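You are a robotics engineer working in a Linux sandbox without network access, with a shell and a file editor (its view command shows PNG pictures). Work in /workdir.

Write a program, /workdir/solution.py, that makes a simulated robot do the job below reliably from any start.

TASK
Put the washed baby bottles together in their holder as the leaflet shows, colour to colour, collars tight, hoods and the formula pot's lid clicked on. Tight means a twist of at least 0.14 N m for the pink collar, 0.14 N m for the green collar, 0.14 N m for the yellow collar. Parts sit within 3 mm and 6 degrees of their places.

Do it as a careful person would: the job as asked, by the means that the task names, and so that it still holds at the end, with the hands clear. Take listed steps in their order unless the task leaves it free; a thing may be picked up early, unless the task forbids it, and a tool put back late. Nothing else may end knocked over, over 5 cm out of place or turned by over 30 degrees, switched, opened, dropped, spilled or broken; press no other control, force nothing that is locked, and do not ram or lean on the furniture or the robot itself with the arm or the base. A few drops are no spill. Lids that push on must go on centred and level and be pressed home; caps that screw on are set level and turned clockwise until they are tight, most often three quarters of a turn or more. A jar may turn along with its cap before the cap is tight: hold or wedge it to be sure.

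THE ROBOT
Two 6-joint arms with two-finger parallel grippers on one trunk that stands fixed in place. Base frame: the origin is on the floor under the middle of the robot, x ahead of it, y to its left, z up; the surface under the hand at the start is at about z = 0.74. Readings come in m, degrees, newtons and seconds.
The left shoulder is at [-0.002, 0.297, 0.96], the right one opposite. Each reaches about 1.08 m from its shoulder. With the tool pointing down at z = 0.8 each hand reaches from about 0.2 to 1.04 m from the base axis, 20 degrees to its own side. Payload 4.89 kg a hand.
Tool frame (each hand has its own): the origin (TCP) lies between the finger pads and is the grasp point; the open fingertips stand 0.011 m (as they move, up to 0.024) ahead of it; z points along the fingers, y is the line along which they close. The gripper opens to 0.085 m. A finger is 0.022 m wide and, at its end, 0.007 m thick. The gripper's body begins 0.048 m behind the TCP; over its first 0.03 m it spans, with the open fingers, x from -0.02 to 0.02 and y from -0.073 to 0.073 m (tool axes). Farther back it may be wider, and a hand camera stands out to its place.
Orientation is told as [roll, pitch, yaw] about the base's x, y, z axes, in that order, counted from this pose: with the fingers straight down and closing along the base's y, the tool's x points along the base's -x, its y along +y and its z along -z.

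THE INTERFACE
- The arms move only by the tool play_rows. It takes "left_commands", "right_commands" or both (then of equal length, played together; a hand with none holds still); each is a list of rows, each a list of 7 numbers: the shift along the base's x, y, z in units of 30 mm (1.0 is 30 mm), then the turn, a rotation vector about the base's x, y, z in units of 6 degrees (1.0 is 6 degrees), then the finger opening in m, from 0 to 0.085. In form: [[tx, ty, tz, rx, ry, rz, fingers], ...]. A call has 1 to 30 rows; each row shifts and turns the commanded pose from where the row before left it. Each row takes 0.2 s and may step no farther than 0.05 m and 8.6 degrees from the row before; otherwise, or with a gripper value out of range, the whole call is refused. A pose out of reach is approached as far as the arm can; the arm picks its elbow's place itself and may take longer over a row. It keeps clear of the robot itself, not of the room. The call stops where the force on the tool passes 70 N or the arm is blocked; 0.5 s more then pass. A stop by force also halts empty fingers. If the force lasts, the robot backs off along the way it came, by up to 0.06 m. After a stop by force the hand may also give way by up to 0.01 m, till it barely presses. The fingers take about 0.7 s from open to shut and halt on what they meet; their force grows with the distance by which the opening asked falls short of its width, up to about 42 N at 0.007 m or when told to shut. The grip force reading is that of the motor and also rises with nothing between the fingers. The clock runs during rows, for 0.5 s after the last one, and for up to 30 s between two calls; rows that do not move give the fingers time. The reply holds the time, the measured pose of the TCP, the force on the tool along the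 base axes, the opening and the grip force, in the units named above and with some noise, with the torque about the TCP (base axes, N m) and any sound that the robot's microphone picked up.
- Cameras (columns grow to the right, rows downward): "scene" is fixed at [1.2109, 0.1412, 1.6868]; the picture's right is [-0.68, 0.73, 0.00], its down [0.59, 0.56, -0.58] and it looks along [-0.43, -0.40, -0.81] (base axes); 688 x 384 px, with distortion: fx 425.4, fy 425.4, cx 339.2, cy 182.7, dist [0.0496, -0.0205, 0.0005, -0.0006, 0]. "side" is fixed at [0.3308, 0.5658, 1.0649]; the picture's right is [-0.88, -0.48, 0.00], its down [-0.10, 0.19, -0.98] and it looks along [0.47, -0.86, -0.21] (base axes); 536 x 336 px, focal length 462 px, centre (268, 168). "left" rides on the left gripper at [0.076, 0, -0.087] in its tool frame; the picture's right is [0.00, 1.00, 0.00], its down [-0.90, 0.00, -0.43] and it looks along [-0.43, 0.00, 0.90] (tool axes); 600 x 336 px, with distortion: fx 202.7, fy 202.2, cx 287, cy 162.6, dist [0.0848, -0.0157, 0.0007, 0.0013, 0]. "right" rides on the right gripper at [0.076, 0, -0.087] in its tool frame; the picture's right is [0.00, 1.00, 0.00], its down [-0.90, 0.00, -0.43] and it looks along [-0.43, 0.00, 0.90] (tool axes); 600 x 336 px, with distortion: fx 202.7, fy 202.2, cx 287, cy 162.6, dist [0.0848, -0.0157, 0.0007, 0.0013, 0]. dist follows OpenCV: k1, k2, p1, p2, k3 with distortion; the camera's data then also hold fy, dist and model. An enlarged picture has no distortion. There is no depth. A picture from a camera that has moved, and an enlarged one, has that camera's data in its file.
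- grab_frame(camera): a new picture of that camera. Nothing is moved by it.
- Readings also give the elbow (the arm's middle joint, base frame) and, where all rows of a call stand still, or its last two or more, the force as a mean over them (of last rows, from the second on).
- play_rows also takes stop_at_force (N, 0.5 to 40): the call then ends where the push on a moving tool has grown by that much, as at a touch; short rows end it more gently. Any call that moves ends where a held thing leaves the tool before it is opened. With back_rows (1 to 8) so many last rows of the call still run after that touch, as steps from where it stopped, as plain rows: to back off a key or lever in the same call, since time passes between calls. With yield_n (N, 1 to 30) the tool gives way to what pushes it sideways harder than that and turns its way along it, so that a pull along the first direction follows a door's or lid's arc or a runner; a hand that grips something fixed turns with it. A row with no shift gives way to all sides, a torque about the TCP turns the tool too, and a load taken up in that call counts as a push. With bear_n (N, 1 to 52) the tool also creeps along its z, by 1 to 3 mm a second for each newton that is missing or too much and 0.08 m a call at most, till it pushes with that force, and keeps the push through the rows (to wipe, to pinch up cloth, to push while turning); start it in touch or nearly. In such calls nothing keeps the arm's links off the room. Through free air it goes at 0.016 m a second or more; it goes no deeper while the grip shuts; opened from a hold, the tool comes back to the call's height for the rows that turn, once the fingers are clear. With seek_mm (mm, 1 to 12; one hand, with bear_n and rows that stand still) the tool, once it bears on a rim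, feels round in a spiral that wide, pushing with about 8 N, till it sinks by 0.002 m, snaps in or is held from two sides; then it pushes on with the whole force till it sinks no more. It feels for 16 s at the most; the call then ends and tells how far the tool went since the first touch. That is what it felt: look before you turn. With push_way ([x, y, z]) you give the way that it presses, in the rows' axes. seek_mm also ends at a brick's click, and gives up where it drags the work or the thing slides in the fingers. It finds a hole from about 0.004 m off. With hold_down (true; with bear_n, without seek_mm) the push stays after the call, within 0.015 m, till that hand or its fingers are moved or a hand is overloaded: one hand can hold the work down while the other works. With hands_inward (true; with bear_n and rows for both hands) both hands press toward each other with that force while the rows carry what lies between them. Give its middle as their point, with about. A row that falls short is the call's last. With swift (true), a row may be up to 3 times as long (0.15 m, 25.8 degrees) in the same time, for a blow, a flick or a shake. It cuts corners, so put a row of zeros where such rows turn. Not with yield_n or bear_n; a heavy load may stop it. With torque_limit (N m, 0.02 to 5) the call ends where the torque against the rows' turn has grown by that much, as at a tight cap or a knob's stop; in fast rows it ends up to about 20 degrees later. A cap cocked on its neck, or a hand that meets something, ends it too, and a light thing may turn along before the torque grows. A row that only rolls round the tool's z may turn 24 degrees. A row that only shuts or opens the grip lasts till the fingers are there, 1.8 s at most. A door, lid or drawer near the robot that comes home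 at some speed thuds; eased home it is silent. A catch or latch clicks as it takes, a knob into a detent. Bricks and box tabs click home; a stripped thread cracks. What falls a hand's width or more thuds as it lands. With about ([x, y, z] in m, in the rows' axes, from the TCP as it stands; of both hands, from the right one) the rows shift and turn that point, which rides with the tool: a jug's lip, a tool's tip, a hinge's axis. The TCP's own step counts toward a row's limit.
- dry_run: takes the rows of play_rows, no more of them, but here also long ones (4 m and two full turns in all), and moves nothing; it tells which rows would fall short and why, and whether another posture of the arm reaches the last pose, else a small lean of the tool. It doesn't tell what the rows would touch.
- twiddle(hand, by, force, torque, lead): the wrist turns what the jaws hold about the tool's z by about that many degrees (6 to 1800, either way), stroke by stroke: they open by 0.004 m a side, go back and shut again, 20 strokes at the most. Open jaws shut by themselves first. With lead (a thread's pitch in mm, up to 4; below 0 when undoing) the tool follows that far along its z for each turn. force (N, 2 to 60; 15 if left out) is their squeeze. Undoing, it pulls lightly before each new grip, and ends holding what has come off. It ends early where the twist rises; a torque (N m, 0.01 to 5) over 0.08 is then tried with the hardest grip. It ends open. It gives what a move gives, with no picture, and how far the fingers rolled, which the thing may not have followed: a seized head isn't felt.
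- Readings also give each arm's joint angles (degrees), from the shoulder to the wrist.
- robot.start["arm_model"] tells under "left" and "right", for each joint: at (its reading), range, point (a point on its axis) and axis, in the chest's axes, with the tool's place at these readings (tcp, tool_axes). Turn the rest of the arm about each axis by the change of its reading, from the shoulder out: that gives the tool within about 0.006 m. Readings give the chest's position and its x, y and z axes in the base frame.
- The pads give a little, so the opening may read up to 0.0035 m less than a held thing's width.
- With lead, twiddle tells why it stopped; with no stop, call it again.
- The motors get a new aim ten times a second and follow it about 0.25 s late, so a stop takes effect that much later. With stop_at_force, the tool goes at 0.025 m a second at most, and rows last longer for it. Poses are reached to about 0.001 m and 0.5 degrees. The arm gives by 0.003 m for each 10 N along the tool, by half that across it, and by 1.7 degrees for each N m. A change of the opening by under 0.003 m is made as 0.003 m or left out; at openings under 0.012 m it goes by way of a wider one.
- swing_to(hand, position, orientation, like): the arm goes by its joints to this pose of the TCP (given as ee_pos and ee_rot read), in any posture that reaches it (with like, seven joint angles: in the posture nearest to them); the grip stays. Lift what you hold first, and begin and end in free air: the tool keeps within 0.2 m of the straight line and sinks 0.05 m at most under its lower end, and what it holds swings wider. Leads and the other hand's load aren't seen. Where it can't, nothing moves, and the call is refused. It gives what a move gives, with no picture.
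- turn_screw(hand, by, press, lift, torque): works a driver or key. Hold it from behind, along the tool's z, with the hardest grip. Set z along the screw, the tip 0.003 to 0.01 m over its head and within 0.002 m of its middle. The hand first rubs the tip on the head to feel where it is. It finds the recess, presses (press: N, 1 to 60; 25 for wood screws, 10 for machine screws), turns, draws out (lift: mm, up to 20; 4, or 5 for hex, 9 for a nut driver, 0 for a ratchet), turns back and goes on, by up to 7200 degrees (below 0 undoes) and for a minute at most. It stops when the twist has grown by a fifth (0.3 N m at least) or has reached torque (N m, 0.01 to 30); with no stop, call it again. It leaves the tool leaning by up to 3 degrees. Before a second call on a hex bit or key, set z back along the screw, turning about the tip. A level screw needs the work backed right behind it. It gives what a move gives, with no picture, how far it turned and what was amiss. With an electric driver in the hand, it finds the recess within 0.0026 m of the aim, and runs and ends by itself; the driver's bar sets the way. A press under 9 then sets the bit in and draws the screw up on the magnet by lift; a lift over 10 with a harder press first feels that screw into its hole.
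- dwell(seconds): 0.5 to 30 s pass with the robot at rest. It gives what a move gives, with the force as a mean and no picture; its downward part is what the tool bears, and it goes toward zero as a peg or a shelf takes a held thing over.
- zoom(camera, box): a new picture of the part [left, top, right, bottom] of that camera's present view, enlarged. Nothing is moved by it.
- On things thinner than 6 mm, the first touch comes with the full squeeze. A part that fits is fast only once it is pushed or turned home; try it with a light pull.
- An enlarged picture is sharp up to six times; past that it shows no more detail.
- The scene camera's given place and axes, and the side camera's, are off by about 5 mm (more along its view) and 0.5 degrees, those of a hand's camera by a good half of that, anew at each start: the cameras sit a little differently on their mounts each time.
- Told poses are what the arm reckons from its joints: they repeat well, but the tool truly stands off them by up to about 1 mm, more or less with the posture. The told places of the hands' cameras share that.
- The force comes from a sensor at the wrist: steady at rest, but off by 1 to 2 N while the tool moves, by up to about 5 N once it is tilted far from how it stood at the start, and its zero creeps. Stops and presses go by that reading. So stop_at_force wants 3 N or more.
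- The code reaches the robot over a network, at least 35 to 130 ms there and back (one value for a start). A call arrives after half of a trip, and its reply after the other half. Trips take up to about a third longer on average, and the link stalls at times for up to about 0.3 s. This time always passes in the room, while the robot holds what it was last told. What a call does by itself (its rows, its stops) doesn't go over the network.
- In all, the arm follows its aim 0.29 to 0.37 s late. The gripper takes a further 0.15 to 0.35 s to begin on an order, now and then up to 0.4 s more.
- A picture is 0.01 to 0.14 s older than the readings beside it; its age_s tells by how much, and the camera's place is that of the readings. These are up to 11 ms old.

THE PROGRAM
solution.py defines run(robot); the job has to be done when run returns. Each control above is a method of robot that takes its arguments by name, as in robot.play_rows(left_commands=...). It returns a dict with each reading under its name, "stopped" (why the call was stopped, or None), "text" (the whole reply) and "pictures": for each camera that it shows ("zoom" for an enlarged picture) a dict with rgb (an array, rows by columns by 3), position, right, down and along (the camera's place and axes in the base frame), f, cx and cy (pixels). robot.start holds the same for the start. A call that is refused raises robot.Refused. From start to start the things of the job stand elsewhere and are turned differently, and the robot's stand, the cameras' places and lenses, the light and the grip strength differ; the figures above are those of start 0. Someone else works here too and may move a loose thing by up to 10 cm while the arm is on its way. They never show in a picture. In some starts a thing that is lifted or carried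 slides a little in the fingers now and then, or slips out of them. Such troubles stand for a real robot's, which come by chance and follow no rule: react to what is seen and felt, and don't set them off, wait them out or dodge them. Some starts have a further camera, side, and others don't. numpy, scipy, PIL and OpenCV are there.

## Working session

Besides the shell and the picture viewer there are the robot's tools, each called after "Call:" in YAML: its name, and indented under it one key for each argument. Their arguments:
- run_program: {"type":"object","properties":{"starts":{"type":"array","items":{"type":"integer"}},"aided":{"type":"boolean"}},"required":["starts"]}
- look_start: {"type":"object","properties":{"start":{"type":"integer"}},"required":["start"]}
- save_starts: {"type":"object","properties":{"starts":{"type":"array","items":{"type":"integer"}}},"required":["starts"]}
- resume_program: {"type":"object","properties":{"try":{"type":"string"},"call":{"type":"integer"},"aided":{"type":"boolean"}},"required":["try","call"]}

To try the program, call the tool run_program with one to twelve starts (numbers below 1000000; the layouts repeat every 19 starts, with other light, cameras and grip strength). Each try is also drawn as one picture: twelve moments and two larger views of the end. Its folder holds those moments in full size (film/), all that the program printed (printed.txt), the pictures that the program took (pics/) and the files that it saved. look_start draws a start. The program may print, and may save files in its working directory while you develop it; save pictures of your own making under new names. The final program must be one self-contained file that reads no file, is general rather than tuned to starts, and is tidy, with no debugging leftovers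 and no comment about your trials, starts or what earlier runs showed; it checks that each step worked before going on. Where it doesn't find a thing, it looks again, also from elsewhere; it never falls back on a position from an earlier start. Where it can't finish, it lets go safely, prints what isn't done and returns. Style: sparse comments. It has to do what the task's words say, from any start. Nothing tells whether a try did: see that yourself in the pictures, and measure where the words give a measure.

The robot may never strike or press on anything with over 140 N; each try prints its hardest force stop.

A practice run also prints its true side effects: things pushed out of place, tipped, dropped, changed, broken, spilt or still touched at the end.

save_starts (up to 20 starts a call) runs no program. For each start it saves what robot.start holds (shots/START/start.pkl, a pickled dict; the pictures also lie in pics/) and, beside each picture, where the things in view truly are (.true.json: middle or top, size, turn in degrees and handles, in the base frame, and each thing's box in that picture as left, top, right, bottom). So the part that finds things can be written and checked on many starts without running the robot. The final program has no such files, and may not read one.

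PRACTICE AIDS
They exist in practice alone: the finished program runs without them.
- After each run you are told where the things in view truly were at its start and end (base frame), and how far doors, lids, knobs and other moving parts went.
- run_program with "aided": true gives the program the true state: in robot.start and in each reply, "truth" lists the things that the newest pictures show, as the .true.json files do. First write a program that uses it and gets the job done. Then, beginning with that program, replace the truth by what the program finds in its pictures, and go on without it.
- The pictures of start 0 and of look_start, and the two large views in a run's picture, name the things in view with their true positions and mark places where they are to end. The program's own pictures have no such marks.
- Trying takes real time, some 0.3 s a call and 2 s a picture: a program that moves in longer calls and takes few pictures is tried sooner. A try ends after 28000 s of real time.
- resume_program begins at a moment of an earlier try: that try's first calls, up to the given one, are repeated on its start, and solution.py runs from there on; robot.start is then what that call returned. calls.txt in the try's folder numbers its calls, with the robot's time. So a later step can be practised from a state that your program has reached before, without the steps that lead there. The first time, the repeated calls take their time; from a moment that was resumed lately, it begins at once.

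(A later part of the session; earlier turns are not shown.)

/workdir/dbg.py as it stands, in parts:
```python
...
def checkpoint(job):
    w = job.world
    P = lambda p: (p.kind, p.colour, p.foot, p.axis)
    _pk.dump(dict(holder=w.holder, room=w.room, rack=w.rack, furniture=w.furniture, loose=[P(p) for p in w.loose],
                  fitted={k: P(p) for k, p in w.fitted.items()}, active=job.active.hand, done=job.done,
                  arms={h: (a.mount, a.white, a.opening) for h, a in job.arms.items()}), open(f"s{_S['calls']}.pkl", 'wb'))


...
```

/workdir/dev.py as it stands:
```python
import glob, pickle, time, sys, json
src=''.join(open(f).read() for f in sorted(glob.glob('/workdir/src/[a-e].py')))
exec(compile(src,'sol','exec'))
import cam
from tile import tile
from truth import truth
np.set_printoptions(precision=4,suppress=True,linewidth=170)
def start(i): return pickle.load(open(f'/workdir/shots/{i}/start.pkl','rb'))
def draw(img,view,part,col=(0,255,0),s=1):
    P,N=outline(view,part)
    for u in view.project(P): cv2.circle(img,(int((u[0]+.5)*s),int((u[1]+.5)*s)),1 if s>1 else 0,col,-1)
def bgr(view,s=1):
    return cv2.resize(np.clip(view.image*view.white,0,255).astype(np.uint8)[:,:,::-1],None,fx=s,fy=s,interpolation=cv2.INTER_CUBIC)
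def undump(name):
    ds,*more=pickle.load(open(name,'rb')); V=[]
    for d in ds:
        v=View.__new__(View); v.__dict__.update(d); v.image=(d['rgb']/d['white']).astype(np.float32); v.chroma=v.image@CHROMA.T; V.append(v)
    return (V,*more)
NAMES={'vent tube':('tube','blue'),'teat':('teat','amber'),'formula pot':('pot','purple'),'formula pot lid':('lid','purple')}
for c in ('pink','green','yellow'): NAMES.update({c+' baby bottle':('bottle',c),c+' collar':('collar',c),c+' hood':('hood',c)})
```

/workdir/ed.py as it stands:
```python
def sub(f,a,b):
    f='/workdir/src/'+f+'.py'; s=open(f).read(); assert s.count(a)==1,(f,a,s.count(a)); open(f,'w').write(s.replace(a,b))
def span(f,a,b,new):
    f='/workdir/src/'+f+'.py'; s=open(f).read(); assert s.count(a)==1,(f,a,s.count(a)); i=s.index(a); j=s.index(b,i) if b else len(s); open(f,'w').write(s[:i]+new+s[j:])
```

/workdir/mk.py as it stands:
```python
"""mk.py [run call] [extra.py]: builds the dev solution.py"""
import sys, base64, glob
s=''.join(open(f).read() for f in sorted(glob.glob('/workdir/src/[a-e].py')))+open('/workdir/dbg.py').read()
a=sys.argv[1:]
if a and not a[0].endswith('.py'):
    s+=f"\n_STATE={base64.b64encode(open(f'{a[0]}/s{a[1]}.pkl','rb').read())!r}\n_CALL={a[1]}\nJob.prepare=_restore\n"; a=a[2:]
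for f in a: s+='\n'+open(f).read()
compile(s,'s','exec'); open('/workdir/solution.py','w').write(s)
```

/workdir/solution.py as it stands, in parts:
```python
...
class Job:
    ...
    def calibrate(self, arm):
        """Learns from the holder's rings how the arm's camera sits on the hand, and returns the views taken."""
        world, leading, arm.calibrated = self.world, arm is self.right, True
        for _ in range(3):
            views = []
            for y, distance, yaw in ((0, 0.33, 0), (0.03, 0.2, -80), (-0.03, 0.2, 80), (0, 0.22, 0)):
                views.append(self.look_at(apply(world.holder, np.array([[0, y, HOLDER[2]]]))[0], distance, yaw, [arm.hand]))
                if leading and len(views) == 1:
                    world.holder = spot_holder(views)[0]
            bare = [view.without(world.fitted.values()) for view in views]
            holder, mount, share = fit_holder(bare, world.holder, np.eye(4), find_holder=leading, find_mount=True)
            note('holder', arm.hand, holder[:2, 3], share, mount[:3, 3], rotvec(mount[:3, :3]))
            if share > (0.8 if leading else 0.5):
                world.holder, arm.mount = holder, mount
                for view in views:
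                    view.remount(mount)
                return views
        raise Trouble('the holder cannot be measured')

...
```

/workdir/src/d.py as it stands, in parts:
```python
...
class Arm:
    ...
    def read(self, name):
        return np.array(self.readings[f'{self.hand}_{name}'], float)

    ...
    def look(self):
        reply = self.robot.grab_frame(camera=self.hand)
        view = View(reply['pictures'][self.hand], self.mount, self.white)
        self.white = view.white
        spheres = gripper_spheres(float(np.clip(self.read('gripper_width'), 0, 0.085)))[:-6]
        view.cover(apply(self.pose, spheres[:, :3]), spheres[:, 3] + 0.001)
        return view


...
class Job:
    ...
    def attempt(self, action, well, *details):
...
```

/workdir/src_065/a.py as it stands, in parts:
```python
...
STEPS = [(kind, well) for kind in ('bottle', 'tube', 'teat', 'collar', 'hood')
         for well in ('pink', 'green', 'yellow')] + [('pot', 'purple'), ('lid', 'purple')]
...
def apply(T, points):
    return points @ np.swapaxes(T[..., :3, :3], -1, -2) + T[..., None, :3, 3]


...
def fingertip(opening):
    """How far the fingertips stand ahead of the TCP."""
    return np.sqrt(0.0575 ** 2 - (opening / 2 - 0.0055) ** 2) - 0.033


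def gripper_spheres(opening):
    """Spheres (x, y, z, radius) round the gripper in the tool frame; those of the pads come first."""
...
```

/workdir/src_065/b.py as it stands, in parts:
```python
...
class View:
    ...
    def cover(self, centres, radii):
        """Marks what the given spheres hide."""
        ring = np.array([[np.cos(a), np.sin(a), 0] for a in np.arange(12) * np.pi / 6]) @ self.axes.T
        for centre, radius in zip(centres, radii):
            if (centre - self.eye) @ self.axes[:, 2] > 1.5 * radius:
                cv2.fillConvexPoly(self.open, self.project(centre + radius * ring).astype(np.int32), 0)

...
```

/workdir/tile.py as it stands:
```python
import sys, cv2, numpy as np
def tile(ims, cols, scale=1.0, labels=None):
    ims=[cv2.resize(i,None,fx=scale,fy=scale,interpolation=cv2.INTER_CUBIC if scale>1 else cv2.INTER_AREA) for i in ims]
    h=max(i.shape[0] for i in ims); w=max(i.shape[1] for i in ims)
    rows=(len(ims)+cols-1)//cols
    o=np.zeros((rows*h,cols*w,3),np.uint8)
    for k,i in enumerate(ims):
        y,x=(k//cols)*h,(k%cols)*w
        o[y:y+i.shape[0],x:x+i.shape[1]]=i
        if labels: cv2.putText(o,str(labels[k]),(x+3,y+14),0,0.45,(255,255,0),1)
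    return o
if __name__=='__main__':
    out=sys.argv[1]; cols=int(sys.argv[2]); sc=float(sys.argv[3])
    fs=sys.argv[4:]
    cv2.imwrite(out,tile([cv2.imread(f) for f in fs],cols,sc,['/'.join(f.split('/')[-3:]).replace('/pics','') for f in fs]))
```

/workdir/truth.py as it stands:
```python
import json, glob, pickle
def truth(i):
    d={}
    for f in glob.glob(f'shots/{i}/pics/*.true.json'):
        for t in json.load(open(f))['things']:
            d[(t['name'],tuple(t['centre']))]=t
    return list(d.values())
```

View /workdir/v/a.png

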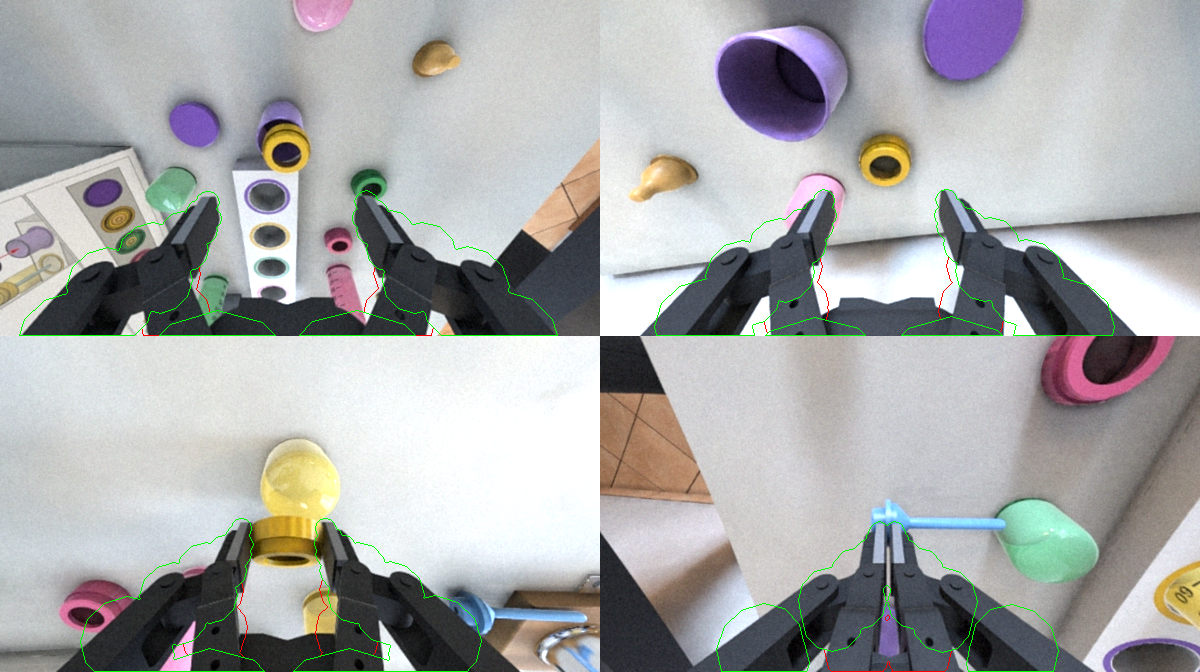

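```bash
cd /workdir && cat >> src/a.py <<'E'


def screening_spheres(opening):
    """Spheres round what its own camera shows of the gripper: the fingers, their inner links and the palm."""
    hinge, knuckle = np.array([0.0127, -0.086]), np.array([opening / 2 + 0.005, fingertip(opening) - 0.042])
    inner = [(0.011, *(hinge + share * (knuckle - hinge)), 0.008) for share in (0.3, 0.55, 0.8)]
    inner += [(0.008, y, -0.061, 0.014) for y in (0.008, 0.025)]
    return np.r_[gripper_spheres(opening)[:-6], [(i * a, j * b, z, r) for a, b, z, r in inner for i in (1, -1) for j in (1, -1)]]
E
cat > /tmp/e.py <<'E'
from ed import *
sub('d',"spheres = gripper_spheres(float(np.clip(self.read('gripper_width'), 0, 0.085)))[:-6]","spheres = screening_spheres(float(np.clip(self.read('gripper_width'), 0, 0.085)))")
E
PYTHONPATH=.:$PYTHONPATH python /tmp/e.py
cat > t88.py <<'E'
from dev import *
ims=[]
for run,k,op in (('068_start10',14,0.085),('068_start10',26,0.0477),('067_start8',13,0.05),('067_start8',19,0.0323)):
    V,T,held,tr=undump(f'runs/{run}/v{k}.pkl'); v=V[0]
    S=screening_spheres(op); v.open[:]=1
    v.cover(apply(T,S[:,:3]),S[:,3]+0.001)
    im=bgr(v); im=np.clip(im*1.3,0,255).astype(np.uint8)
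    cv2.drawContours(im,cv2.findContours(1-v.open,cv2.RETR_LIST,cv2.CHAIN_APPROX_NONE)[0],-1,(0,0,255),1)
    ims.append(im)
cv2.imwrite('v/a.png',np.vstack([np.hstack(ims[:2]),np.hstack(ims[2:])]))
E
grep "in hand" runs/067_start8/log.txt | head -4 | cut -c1-60; python t88.py
```

```text
32/v11   in hand 0.875 0.05 26.6 0.965 [0.080 -0.003 0.077] 
59/v15   in hand 0.5714 0.0496 27 0.9466 [0.089 -0.219 0.045
84/v17   in hand 0.6108 0.0496 26.5 0.9122 [0.478 0.396 -0.1
109/v19   in hand 0.8954 0.0323 22.2 0.8228 [0.643 -0.070 -1
```

View /workdir/v/a.png

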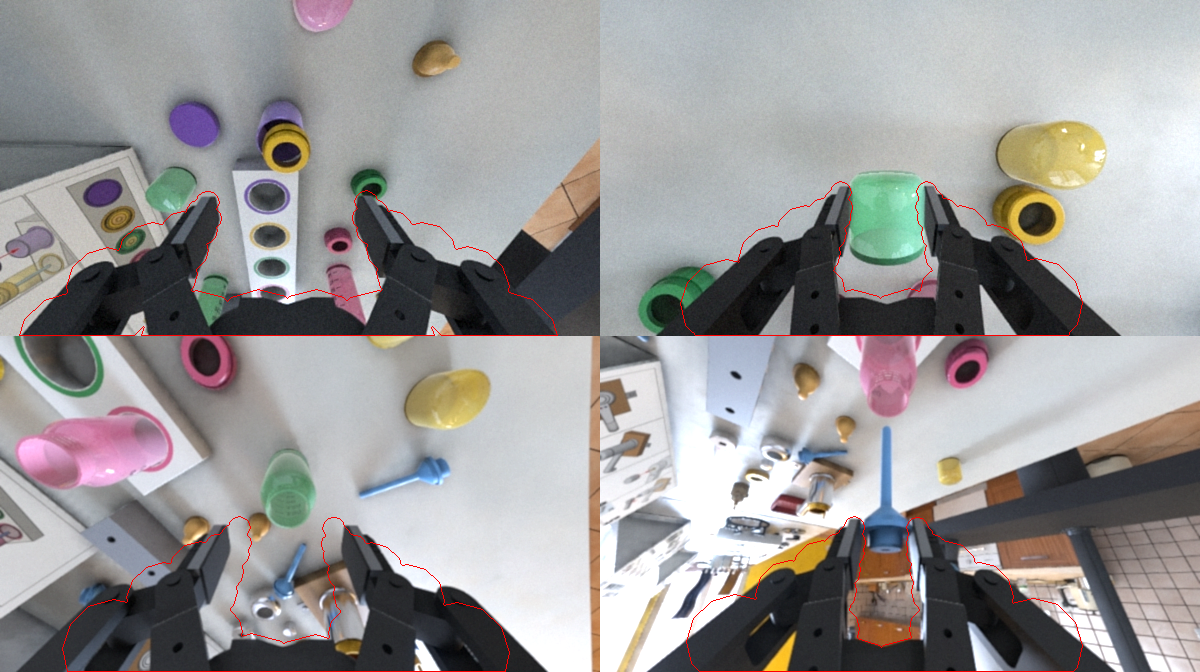

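```bash
cd /workdir && cat > x11.py <<'E'
def _work(self):
    for _ in range(3):
        self.attempt(self.bring_out, 'green')
    for step in STEPS[:6]:
        for _ in range(8):
            if step not in self.done:
                checkpoint(self); self.attempt(self.add, *step[::-1])
    print(len(self.done)); self.done = set(STEPS)
Job.work = _work
E
python mk.py x11.py
```

```text
(no output)
```

Call:
run_program:
  starts: [141,8,27,103]
  aided: true

```text
start 141: the program ran to its end; ended at 493 s after 237 calls; force stops 0; side effects: none; picture: runs/069_start141/film.png
truly, at the start (base frame, m): pink baby bottle middle [0.617, -0.274, 0.795], turned 156.0 degrees; vent tube middle [0.536, 0.15, 0.751], turned -91.0 degrees; teat middle [0.799, 0.082, 0.759], turned 149.0 degrees; green baby bottle middle [0.644, 0.071, 0.795], turned 153.0 degrees; vent tube middle [0.975, 0.121, 0.751], turned 44.0 degrees; teat middle [0.72, 0.121, 0.759], turned 166.0 degrees; yellow baby bottle middle [0.495, -0.008, 0.795], turned -72.0 degrees; vent tube middle [0.718, 0.212, 0.751], turned 130.0 degrees; teat middle [0.473, -0.412, 0.759], turned -63.0 degrees; formula pot middle [0.531, -0.329, 0.771], turned -138.0 degrees; pink collar middle [0.657, -0.061, 0.75], turned -108.0 degrees; pink hood middle [0.694, -0.427, 0.763], turned 127.0 degrees; green collar middle [0.939, -0.492, 0.75], turned 147.0 degrees; green hood middle [0.642, -0.174, 0.763], turned -153.0 degrees; yellow collar middle [0.85, -0.17, 0.75], turned 53.0 degrees; yellow hood middle [0.48, 0.082, 0.763], turned 79.0 degrees
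truly, at the end (base frame, m): pink baby bottle middle [0.757, -0.034, 0.801], turned 176.0 degrees; vent tube middle [0.757, -0.034, 0.822], turned -145.0 degrees; teat middle [0.799, 0.082, 0.759], turned 149.0 degrees; green baby bottle middle [0.757, -0.115, 0.801], turned 163.0 degrees; vent tube middle [0.757, -0.195, 0.822], turned -139.0 degrees; teat middle [0.72, 0.121, 0.759], turned 166.0 degrees; yellow baby bottle middle [0.757, -0.195, 0.801], turned -93.0 degrees; vent tube middle [0.756, -0.116, 0.822], turned -149.0 degrees; teat middle [0.473, -0.412, 0.759], turned -63.0 degrees; formula pot middle [0.531, -0.329, 0.771], turned -138.0 degrees; pink collar middle [0.657, -0.061, 0.75], turned -108.0 degrees; pink hood middle [0.694, -0.427, 0.763], turned 127.0 degrees; green collar middle [0.939, -0.492, 0.75], turned 147.0 degrees; green hood middle [0.642, -0.174, 0.763], turned -153.0 degrees; yellow collar middle [0.85, -0.17, 0.75], turned 53.0 degrees; yellow hood middle [0.48, 0.082, 0.763], turned 79.0 degrees
6
The bottles and the pot are put together.

start 8: the program ran to its end; ended at 487 s after 237 calls; force stops 0; side effects: none; picture: runs/069_start8/film.png
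truly, at the start (base frame, m): pink baby bottle middle [0.617, -0.274, 0.795], turned 156.0 degrees; vent tube middle [0.536, 0.15, 0.751], turned -91.0 degrees; teat middle [0.799, 0.082, 0.759], turned 149.0 degrees; green baby bottle middle [0.644, 0.071, 0.795], turned 153.0 degrees; vent tube middle [0.975, 0.121, 0.751], turned 44.0 degrees; teat middle [0.72, 0.121, 0.759], turned 166.0 degrees; yellow baby bottle middle [0.495, -0.008, 0.795], turned -72.0 degrees; vent tube middle [0.718, 0.212, 0.751], turned 130.0 degrees; teat middle [0.473, -0.412, 0.759], turned -63.0 degrees; formula pot middle [0.531, -0.329, 0.771], turned -138.0 degrees; pink collar middle [0.657, -0.061, 0.75], turned -108.0 degrees; pink hood middle [0.694, -0.427, 0.763], turned 127.0 degrees; green collar middle [0.939, -0.492, 0.75], turned 147.0 degrees; green hood middle [0.642, -0.174, 0.763], turned -153.0 degrees; yellow collar middle [0.85, -0.17, 0.75], turned 53.0 degrees; yellow hood middle [0.48, 0.082, 0.763], turned 79.0 degrees
truly, at the end (base frame, m): pink baby bottle middle [0.758, -0.035, 0.801], turned 176.0 degrees; vent tube middle [0.758, -0.035, 0.822], turned -150.0 degrees; teat middle [0.799, 0.082, 0.759], turned 149.0 degrees; green baby bottle middle [0.757, -0.114, 0.801], turned 174.0 degrees; vent tube middle [0.758, -0.195, 0.822], turned -141.0 degrees; teat middle [0.72, 0.121, 0.759], turned 166.0 degrees; yellow baby bottle middle [0.758, -0.195, 0.801], turned -92.0 degrees; vent tube middle [0.757, -0.114, 0.822], turned -152.0 degrees; teat middle [0.473, -0.412, 0.759], turned -63.0 degrees; formula pot middle [0.531, -0.329, 0.771], turned -138.0 degrees; pink collar middle [0.657, -0.061, 0.75], turned -108.0 degrees; pink hood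 middle [0.694, -0.427, 0.763], turned 127.0 degrees; green collar middle [0.939, -0.492, 0.75], turned 147.0 degrees; green hood middle [0.642, -0.174, 0.763], turned -153.0 degrees; yellow collar middle [0.85, -0.17, 0.75], turned 53.0 degrees; yellow hood middle [0.48, 0.082, 0.763], turned 79.0 degrees
6
The bottles and the pot are put together.

start 27: the program ran to its end; ended at 542 s after 264 calls; force stops 0; side effects: none; picture: runs/069_start27/film.png
truly, at the start (base frame, m): pink baby bottle middle [0.617, -0.274, 0.795], turned 156.0 degrees; vent tube middle [0.536, 0.15, 0.751], turned -91.0 degrees; teat middle [0.799, 0.082, 0.759], turned 149.0 degrees; green baby bottle middle [0.644, 0.071, 0.795], turned 153.0 degrees; vent tube middle [0.975, 0.121, 0.751], turned 44.0 degrees; teat middle [0.72, 0.122, 0.759], turned 166.0 degrees; yellow baby bottle middle [0.495, -0.007, 0.795], turned -72.0 degrees; vent tube middle [0.718, 0.212, 0.751], turned 130.0 degrees; teat middle [0.473, -0.412, 0.759], turned -63.0 degrees; formula pot middle [0.531, -0.329, 0.771], turned -138.0 degrees; pink collar middle [0.657, -0.061, 0.75], turned -108.0 degrees; pink hood middle [0.695, -0.427, 0.763], turned 127.0 degrees; green collar middle [0.939, -0.492, 0.75], turned 147.0 degrees; green hood middle [0.642, -0.174, 0.763], turned -153.0 degrees; yellow collar middle [0.85, -0.17, 0.75], turned 53.0 degrees; yellow hood middle [0.48, 0.082, 0.763], turned 79.0 degrees
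truly, at the end (base frame, m): pink baby bottle middle [0.757, -0.035, 0.801], turned 176.0 degrees; vent tube middle [0.757, -0.036, 0.822], turned -153.0 degrees; teat middle [0.799, 0.082, 0.759], turned 149.0 degrees; green baby bottle middle [0.756, -0.115, 0.801], turned -176.0 degrees; vent tube middle [0.756, -0.194, 0.822], turned -142.0 degrees; teat middle [0.72, 0.122, 0.759], turned 166.0 degrees; yellow baby bottle middle [0.757, -0.194, 0.801], turned -92.0 degrees; vent tube middle [0.756, -0.115, 0.822], turned -141.0 degrees; teat middle [0.473, -0.412, 0.759], turned -63.0 degrees; formula pot middle [0.531, -0.329, 0.771], turned -138.0 degrees; pink collar middle [0.657, -0.061, 0.75], turned -108.0 degrees; pink hood middle [0.695, -0.427, 0.763], turned 127.0 degrees; green collar middle [0.939, -0.492, 0.75], turned 147.0 degrees; green hood middle [0.642, -0.174, 0.763], turned -153.0 degrees; yellow collar middle [0.85, -0.17, 0.75], turned 53.0 degrees; yellow hood middle [0.48, 0.082, 0.763], turned 79.0 degrees
At the yellow well: the part slipped out of the fingers.
6
The bottles and the pot are put together.

start 103: the program ran to its end; ended at 569 s after 265 calls; force stops 0; side effects: none; picture: runs/069_start103/film.png
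truly, at the start (base frame, m): pink baby bottle middle [0.617, -0.274, 0.795], turned 156.0 degrees; vent tube middle [0.536, 0.15, 0.751], turned -91.0 degrees; teat middle [0.799, 0.082, 0.759], turned 149.0 degrees; green baby bottle middle [0.644, 0.071, 0.795], turned 153.0 degrees; vent tube middle [0.975, 0.121, 0.751], turned 44.0 degrees; teat middle [0.72, 0.122, 0.759], turned 166.0 degrees; yellow baby bottle middle [0.495, -0.007, 0.795], turned -72.0 degrees; vent tube middle [0.718, 0.212, 0.751], turned 130.0 degrees; teat middle [0.473, -0.412, 0.759], turned -63.0 degrees; formula pot middle [0.531, -0.329, 0.771], turned -138.0 degrees; pink collar middle [0.657, -0.061, 0.75], turned -108.0 degrees; pink hood middle [0.695, -0.427, 0.763], turned 127.0 degrees; green collar middle [0.939, -0.492, 0.75], turned 147.0 degrees; green hood middle [0.642, -0.174, 0.763], turned -153.0 degrees; yellow collar middle [0.85, -0.17, 0.75], turned 53.0 degrees; yellow hood middle [0.48, 0.082, 0.763], turned 79.0 degrees
truly, at the end (base frame, m): pink baby bottle middle [0.756, -0.035, 0.801], turned 176.0 degrees; vent tube middle [0.757, -0.036, 0.822], turned -154.0 degrees; teat middle [0.799, 0.082, 0.759], turned 149.0 degrees; green baby bottle middle [0.757, -0.115, 0.801], turned -177.0 degrees; vent tube middle [0.758, -0.195, 0.822], turned -136.0 degrees; teat middle [0.72, 0.122, 0.759], turned 166.0 degrees; yellow baby bottle middle [0.758, -0.195, 0.801], turned -92.0 degrees; vent tube middle [0.758, -0.115, 0.822], turned -120.0 degrees; teat middle [0.473, -0.412, 0.759], turned -63.0 degrees; formula pot middle [0.531, -0.329, 0.771], turned -138.0 degrees; pink collar middle [0.657, -0.061, 0.75], turned -108.0 degrees; pink hood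 middle [0.695, -0.427, 0.763], turned 127.0 degrees; green collar middle [0.939, -0.492, 0.75], turned 147.0 degrees; green hood middle [0.642, -0.174, 0.763], turned -153.0 degrees; yellow collar middle [0.85, -0.17, 0.75], turned 53.0 degrees; yellow hood middle [0.48, 0.082, 0.763], turned 79.0 degrees
At the green well: the holder cannot be measured.
6
The bottles and the pot are put together.
```

```bash
cd /workdir; for s in 141 8 27 103; do echo == $s; sed -n '/take .* tube/,$p' runs/069_start$s/log.txt | grep "take\|TROUB\|set down\|!" | cut -c1-200; done
```

```text
== 141
99/v17 take right tube blue [0.537 0.150 0.751] 0.9342 err [1.3, 0.3, -0.3] tilt 81/80 open 0.054 slant 80 False 
109/v18   set down [0.540 -0.120 0.751] 0.00304
114/v19 take right tube blue [0.542 -0.119 0.751] 0.8876 err [1.5, 0.7, 0.3] tilt 80/81 open 0.054 slant 40 True 
154/v28 take right tube blue [0.719 0.213 0.751] 0.8875 err [0.6, 0.7, 0.1] tilt 80/81 open 0.043 slant 90 False 
165/v29   set down [0.540 -0.120 0.751] -0.001791
170/v30 take right tube blue [0.541 -0.120 0.751] 0.9031 err [1.4, 0.8, 0.2] tilt 80/81 open 0.054 slant 40 True 
194/v33 take left tube blue [0.977 0.121 0.751] 0.8588 err [1.7, -0.3, 0.3] tilt 81/80 open 0.054 slant 110 False 
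205/v34   set down [0.540 -0.120 0.751] -0.000746
213/v35 take right tube blue [0.541 -0.120 0.751] 0.9145 err [1.4, 0.5, 0.3] tilt 80/81 open 0.054 slant 40 True 
== 8
97/v16 take right tube blue [0.537 0.150 0.751] 0.8232 err [0.9, 0.2, -0.3] tilt 80/80 open 0.054 slant 80 False 
107/v17   set down [0.540 -0.120 0.751] 0.001746
112/v18 take right tube blue [0.541 -0.120 0.751] 0.8522 err [1.7, 0.3, -0.1] tilt 80/81 open 0.054 slant 40 True 
150/v26 take right tube blue [0.719 0.212 0.751] 0.8428 err [0.6, 0.3, 0.1] tilt 80/81 open 0.043 slant 90 False 
161/v27   set down [0.540 -0.120 0.751] -0.0003925
166/v28 take right tube blue [0.540 -0.121 0.751] 0.7948 err [1.4, 0.0, 0.1] tilt 80/81 open 0.054 slant 40 True 
195/v32 take left tube blue [0.977 0.120 0.751] 0.856 err [2.3, -0.9, -0.2] tilt 81/80 open 0.054 slant 110 False 
206/v33   set down [0.540 -0.120 0.751] -0.0008141
213/v34 take right tube blue [0.543 -0.120 0.751] 0.8776 err [1.7, 0.5, 0.1] tilt 80/81 open 0.054 slant 40 True 
== 27
99/v16 take right tube blue [0.535 0.149 0.751] 0.7662 err [-0.9, -0.5, -0.1] tilt 80/80 open 0.054 slant 80 False 
109/v17   set down [0.540 -0.120 0.751] -0.002161
114/v18 take right tube blue [0.541 -0.120 0.751] 0.9101 err [-0.5, -0.7, 0.0] tilt 80/81 open 0.054 slant 40 True 
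152/v27 take right tube blue [0.716 0.212 0.752] 0.8853 err [-2.0, 0.2, 0.6] tilt 80/81 open 0.043 slant 90 False 
163/v28   set down [0.540 -0.120 0.751] 0.002456
170/v30 take right tube blue [0.536 -0.127 0.751] 0.9206 err [0.3, -0.5, -0.1] tilt 80/81 open 0.054 slant 40 True 
199/v34 take left tube blue [0.976 0.121 0.751] 0.8702 err [1.0, 0.1, 0.3] tilt 81/80 open 0.054 slant 105 False 
210/v35   set down [0.540 -0.120 0.751] 0.0004334
217/v36 take right tube blue [0.541 -0.120 0.751] 0.9076 err [0.0, -0.4, -0.0] tilt 80/81 open 0.054 slant 40 True 
220/v36    ! stopped in row 3 (right hand): the held thing left the tool; the commanded pose is now the measured one
220/v36 TROUBLE yellow ('tube',) the part slipped out of the fingers
244/v45 take right tube blue [0.569 -0.121 0.751] 0.9358 err [-0.7, -0.9, 0.1] tilt 80/81 open 0.054 slant 40 True 
== 103
96/v16 take right tube blue [0.536 0.149 0.751] 0.8872 err [0.3, -1.4, -0.2] tilt 81/80 open 0.054 slant 80 False 
106/v17   set down [0.540 -0.120 0.751] 0.001803
111/v18 take right tube blue [0.540 -0.121 0.751] 0.8421 err [-0.3, -1.8, 0.1] tilt 80/81 open 0.054 slant 40 True 
159/v32 TROUBLE green ('tube',) the holder cannot be measured
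176/v37 take left tube blue [0.718 0.209 0.751] 0.8042 err [-0.3, -2.6, -0.2] tilt 80/81 open 0.054 slant 65 False 
187/v38   set down [0.540 -0.120 0.751] 0.004968
194/v39 take right tube blue [0.545 -0.119 0.751] 0.918 err [0.1, -2.4, 0.1] tilt 80/81 open 0.054 slant 40 True 
225/v44 take left tube blue [0.978 0.120 0.751] 0.92 err [2.8, -1.2, -0.4] tilt 81/80 open 0.021 slant 90 False 
234/v45   set down [0.540 -0.120 0.751] 0.004651
242/v46 take right tube blue [0.544 -0.121 0.751] 0.8908 err [-0.2, -2.2, 0.1] tilt 80/81 open 0.054 slant 40 True 
```

```bash
cd /workdir && grep -h "holder left" runs/06*/log.txt runs/05*/log.txt | awk '{print $6}' | sort -n | head -30 | tr '\n' ' '; grep "holder" runs/069_start103/log.txt; cat > t89.py <<'E'
from dev import *
V=[undump(f'runs/069_start103/v{k}.pkl')[0][0] for k in (21,22,23,24)]
cv2.imwrite('v/a.png',np.vstack([np.hstack([bgr(v) for v in V[:2]]),np.hstack([bgr(v) for v in V[2:]])])); print(V[0].white)
E
python t89.py
```

```text
0.4652 0.4683 0.4685 0.4817 0.4821 0.4876 0.6199 0.6303 0.6494 0.6647 0.6689 0.675 0.6866 0.6877 0.6905 0.6917 0.6995 0.7052 0.7073 0.7183 0.727 0.7416 0.7496 0.7529 0.7646 0.7673 0.773 0.7784 0.7836 0.8037 9/v3 holder right [0.757 -0.158] 0.9979 [-0.001 -0.001 -0.001] [-0.000 0.013 -0.008]
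143/v24 holder left [0.759 -0.158] 0.4652 [0.004 -0.000 -0.002] [-0.003 -0.018 -0.009]
151/v28 holder left [0.759 -0.158] 0.4683 [0.003 -0.001 -0.002] [-0.003 -0.017 -0.008]
159/v32 holder left [0.759 -0.158] 0.4817 [0.003 -0.001 -0.002] [-0.005 -0.017 -0.007]
159/v32 TROUBLE green ('tube',) the holder cannot be measured
[150.5701 142.25   144.2182]
```

View /workdir/v/a.png

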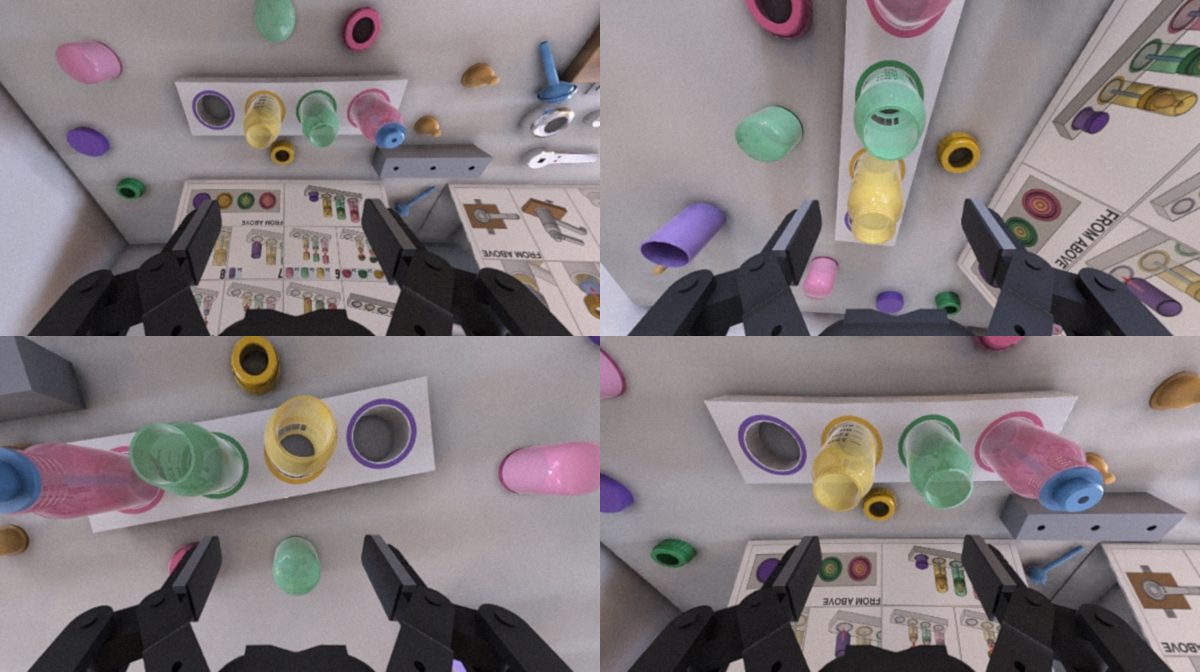

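```bash
cd /workdir && cat > /tmp/e.py <<'E'
from ed import *
sub('d',"(0.8 if leading else 0.5)","(0.8 if leading else 0.4)")
E
PYTHONPATH=.:$PYTHONPATH python /tmp/e.py; rm -rf src_070; cp -r src src_070; python fin.py; cp solution.py final_070.py
```

```text
unused ['_', '__init__', 'run']
undefined []
1903 lines; long: []
```

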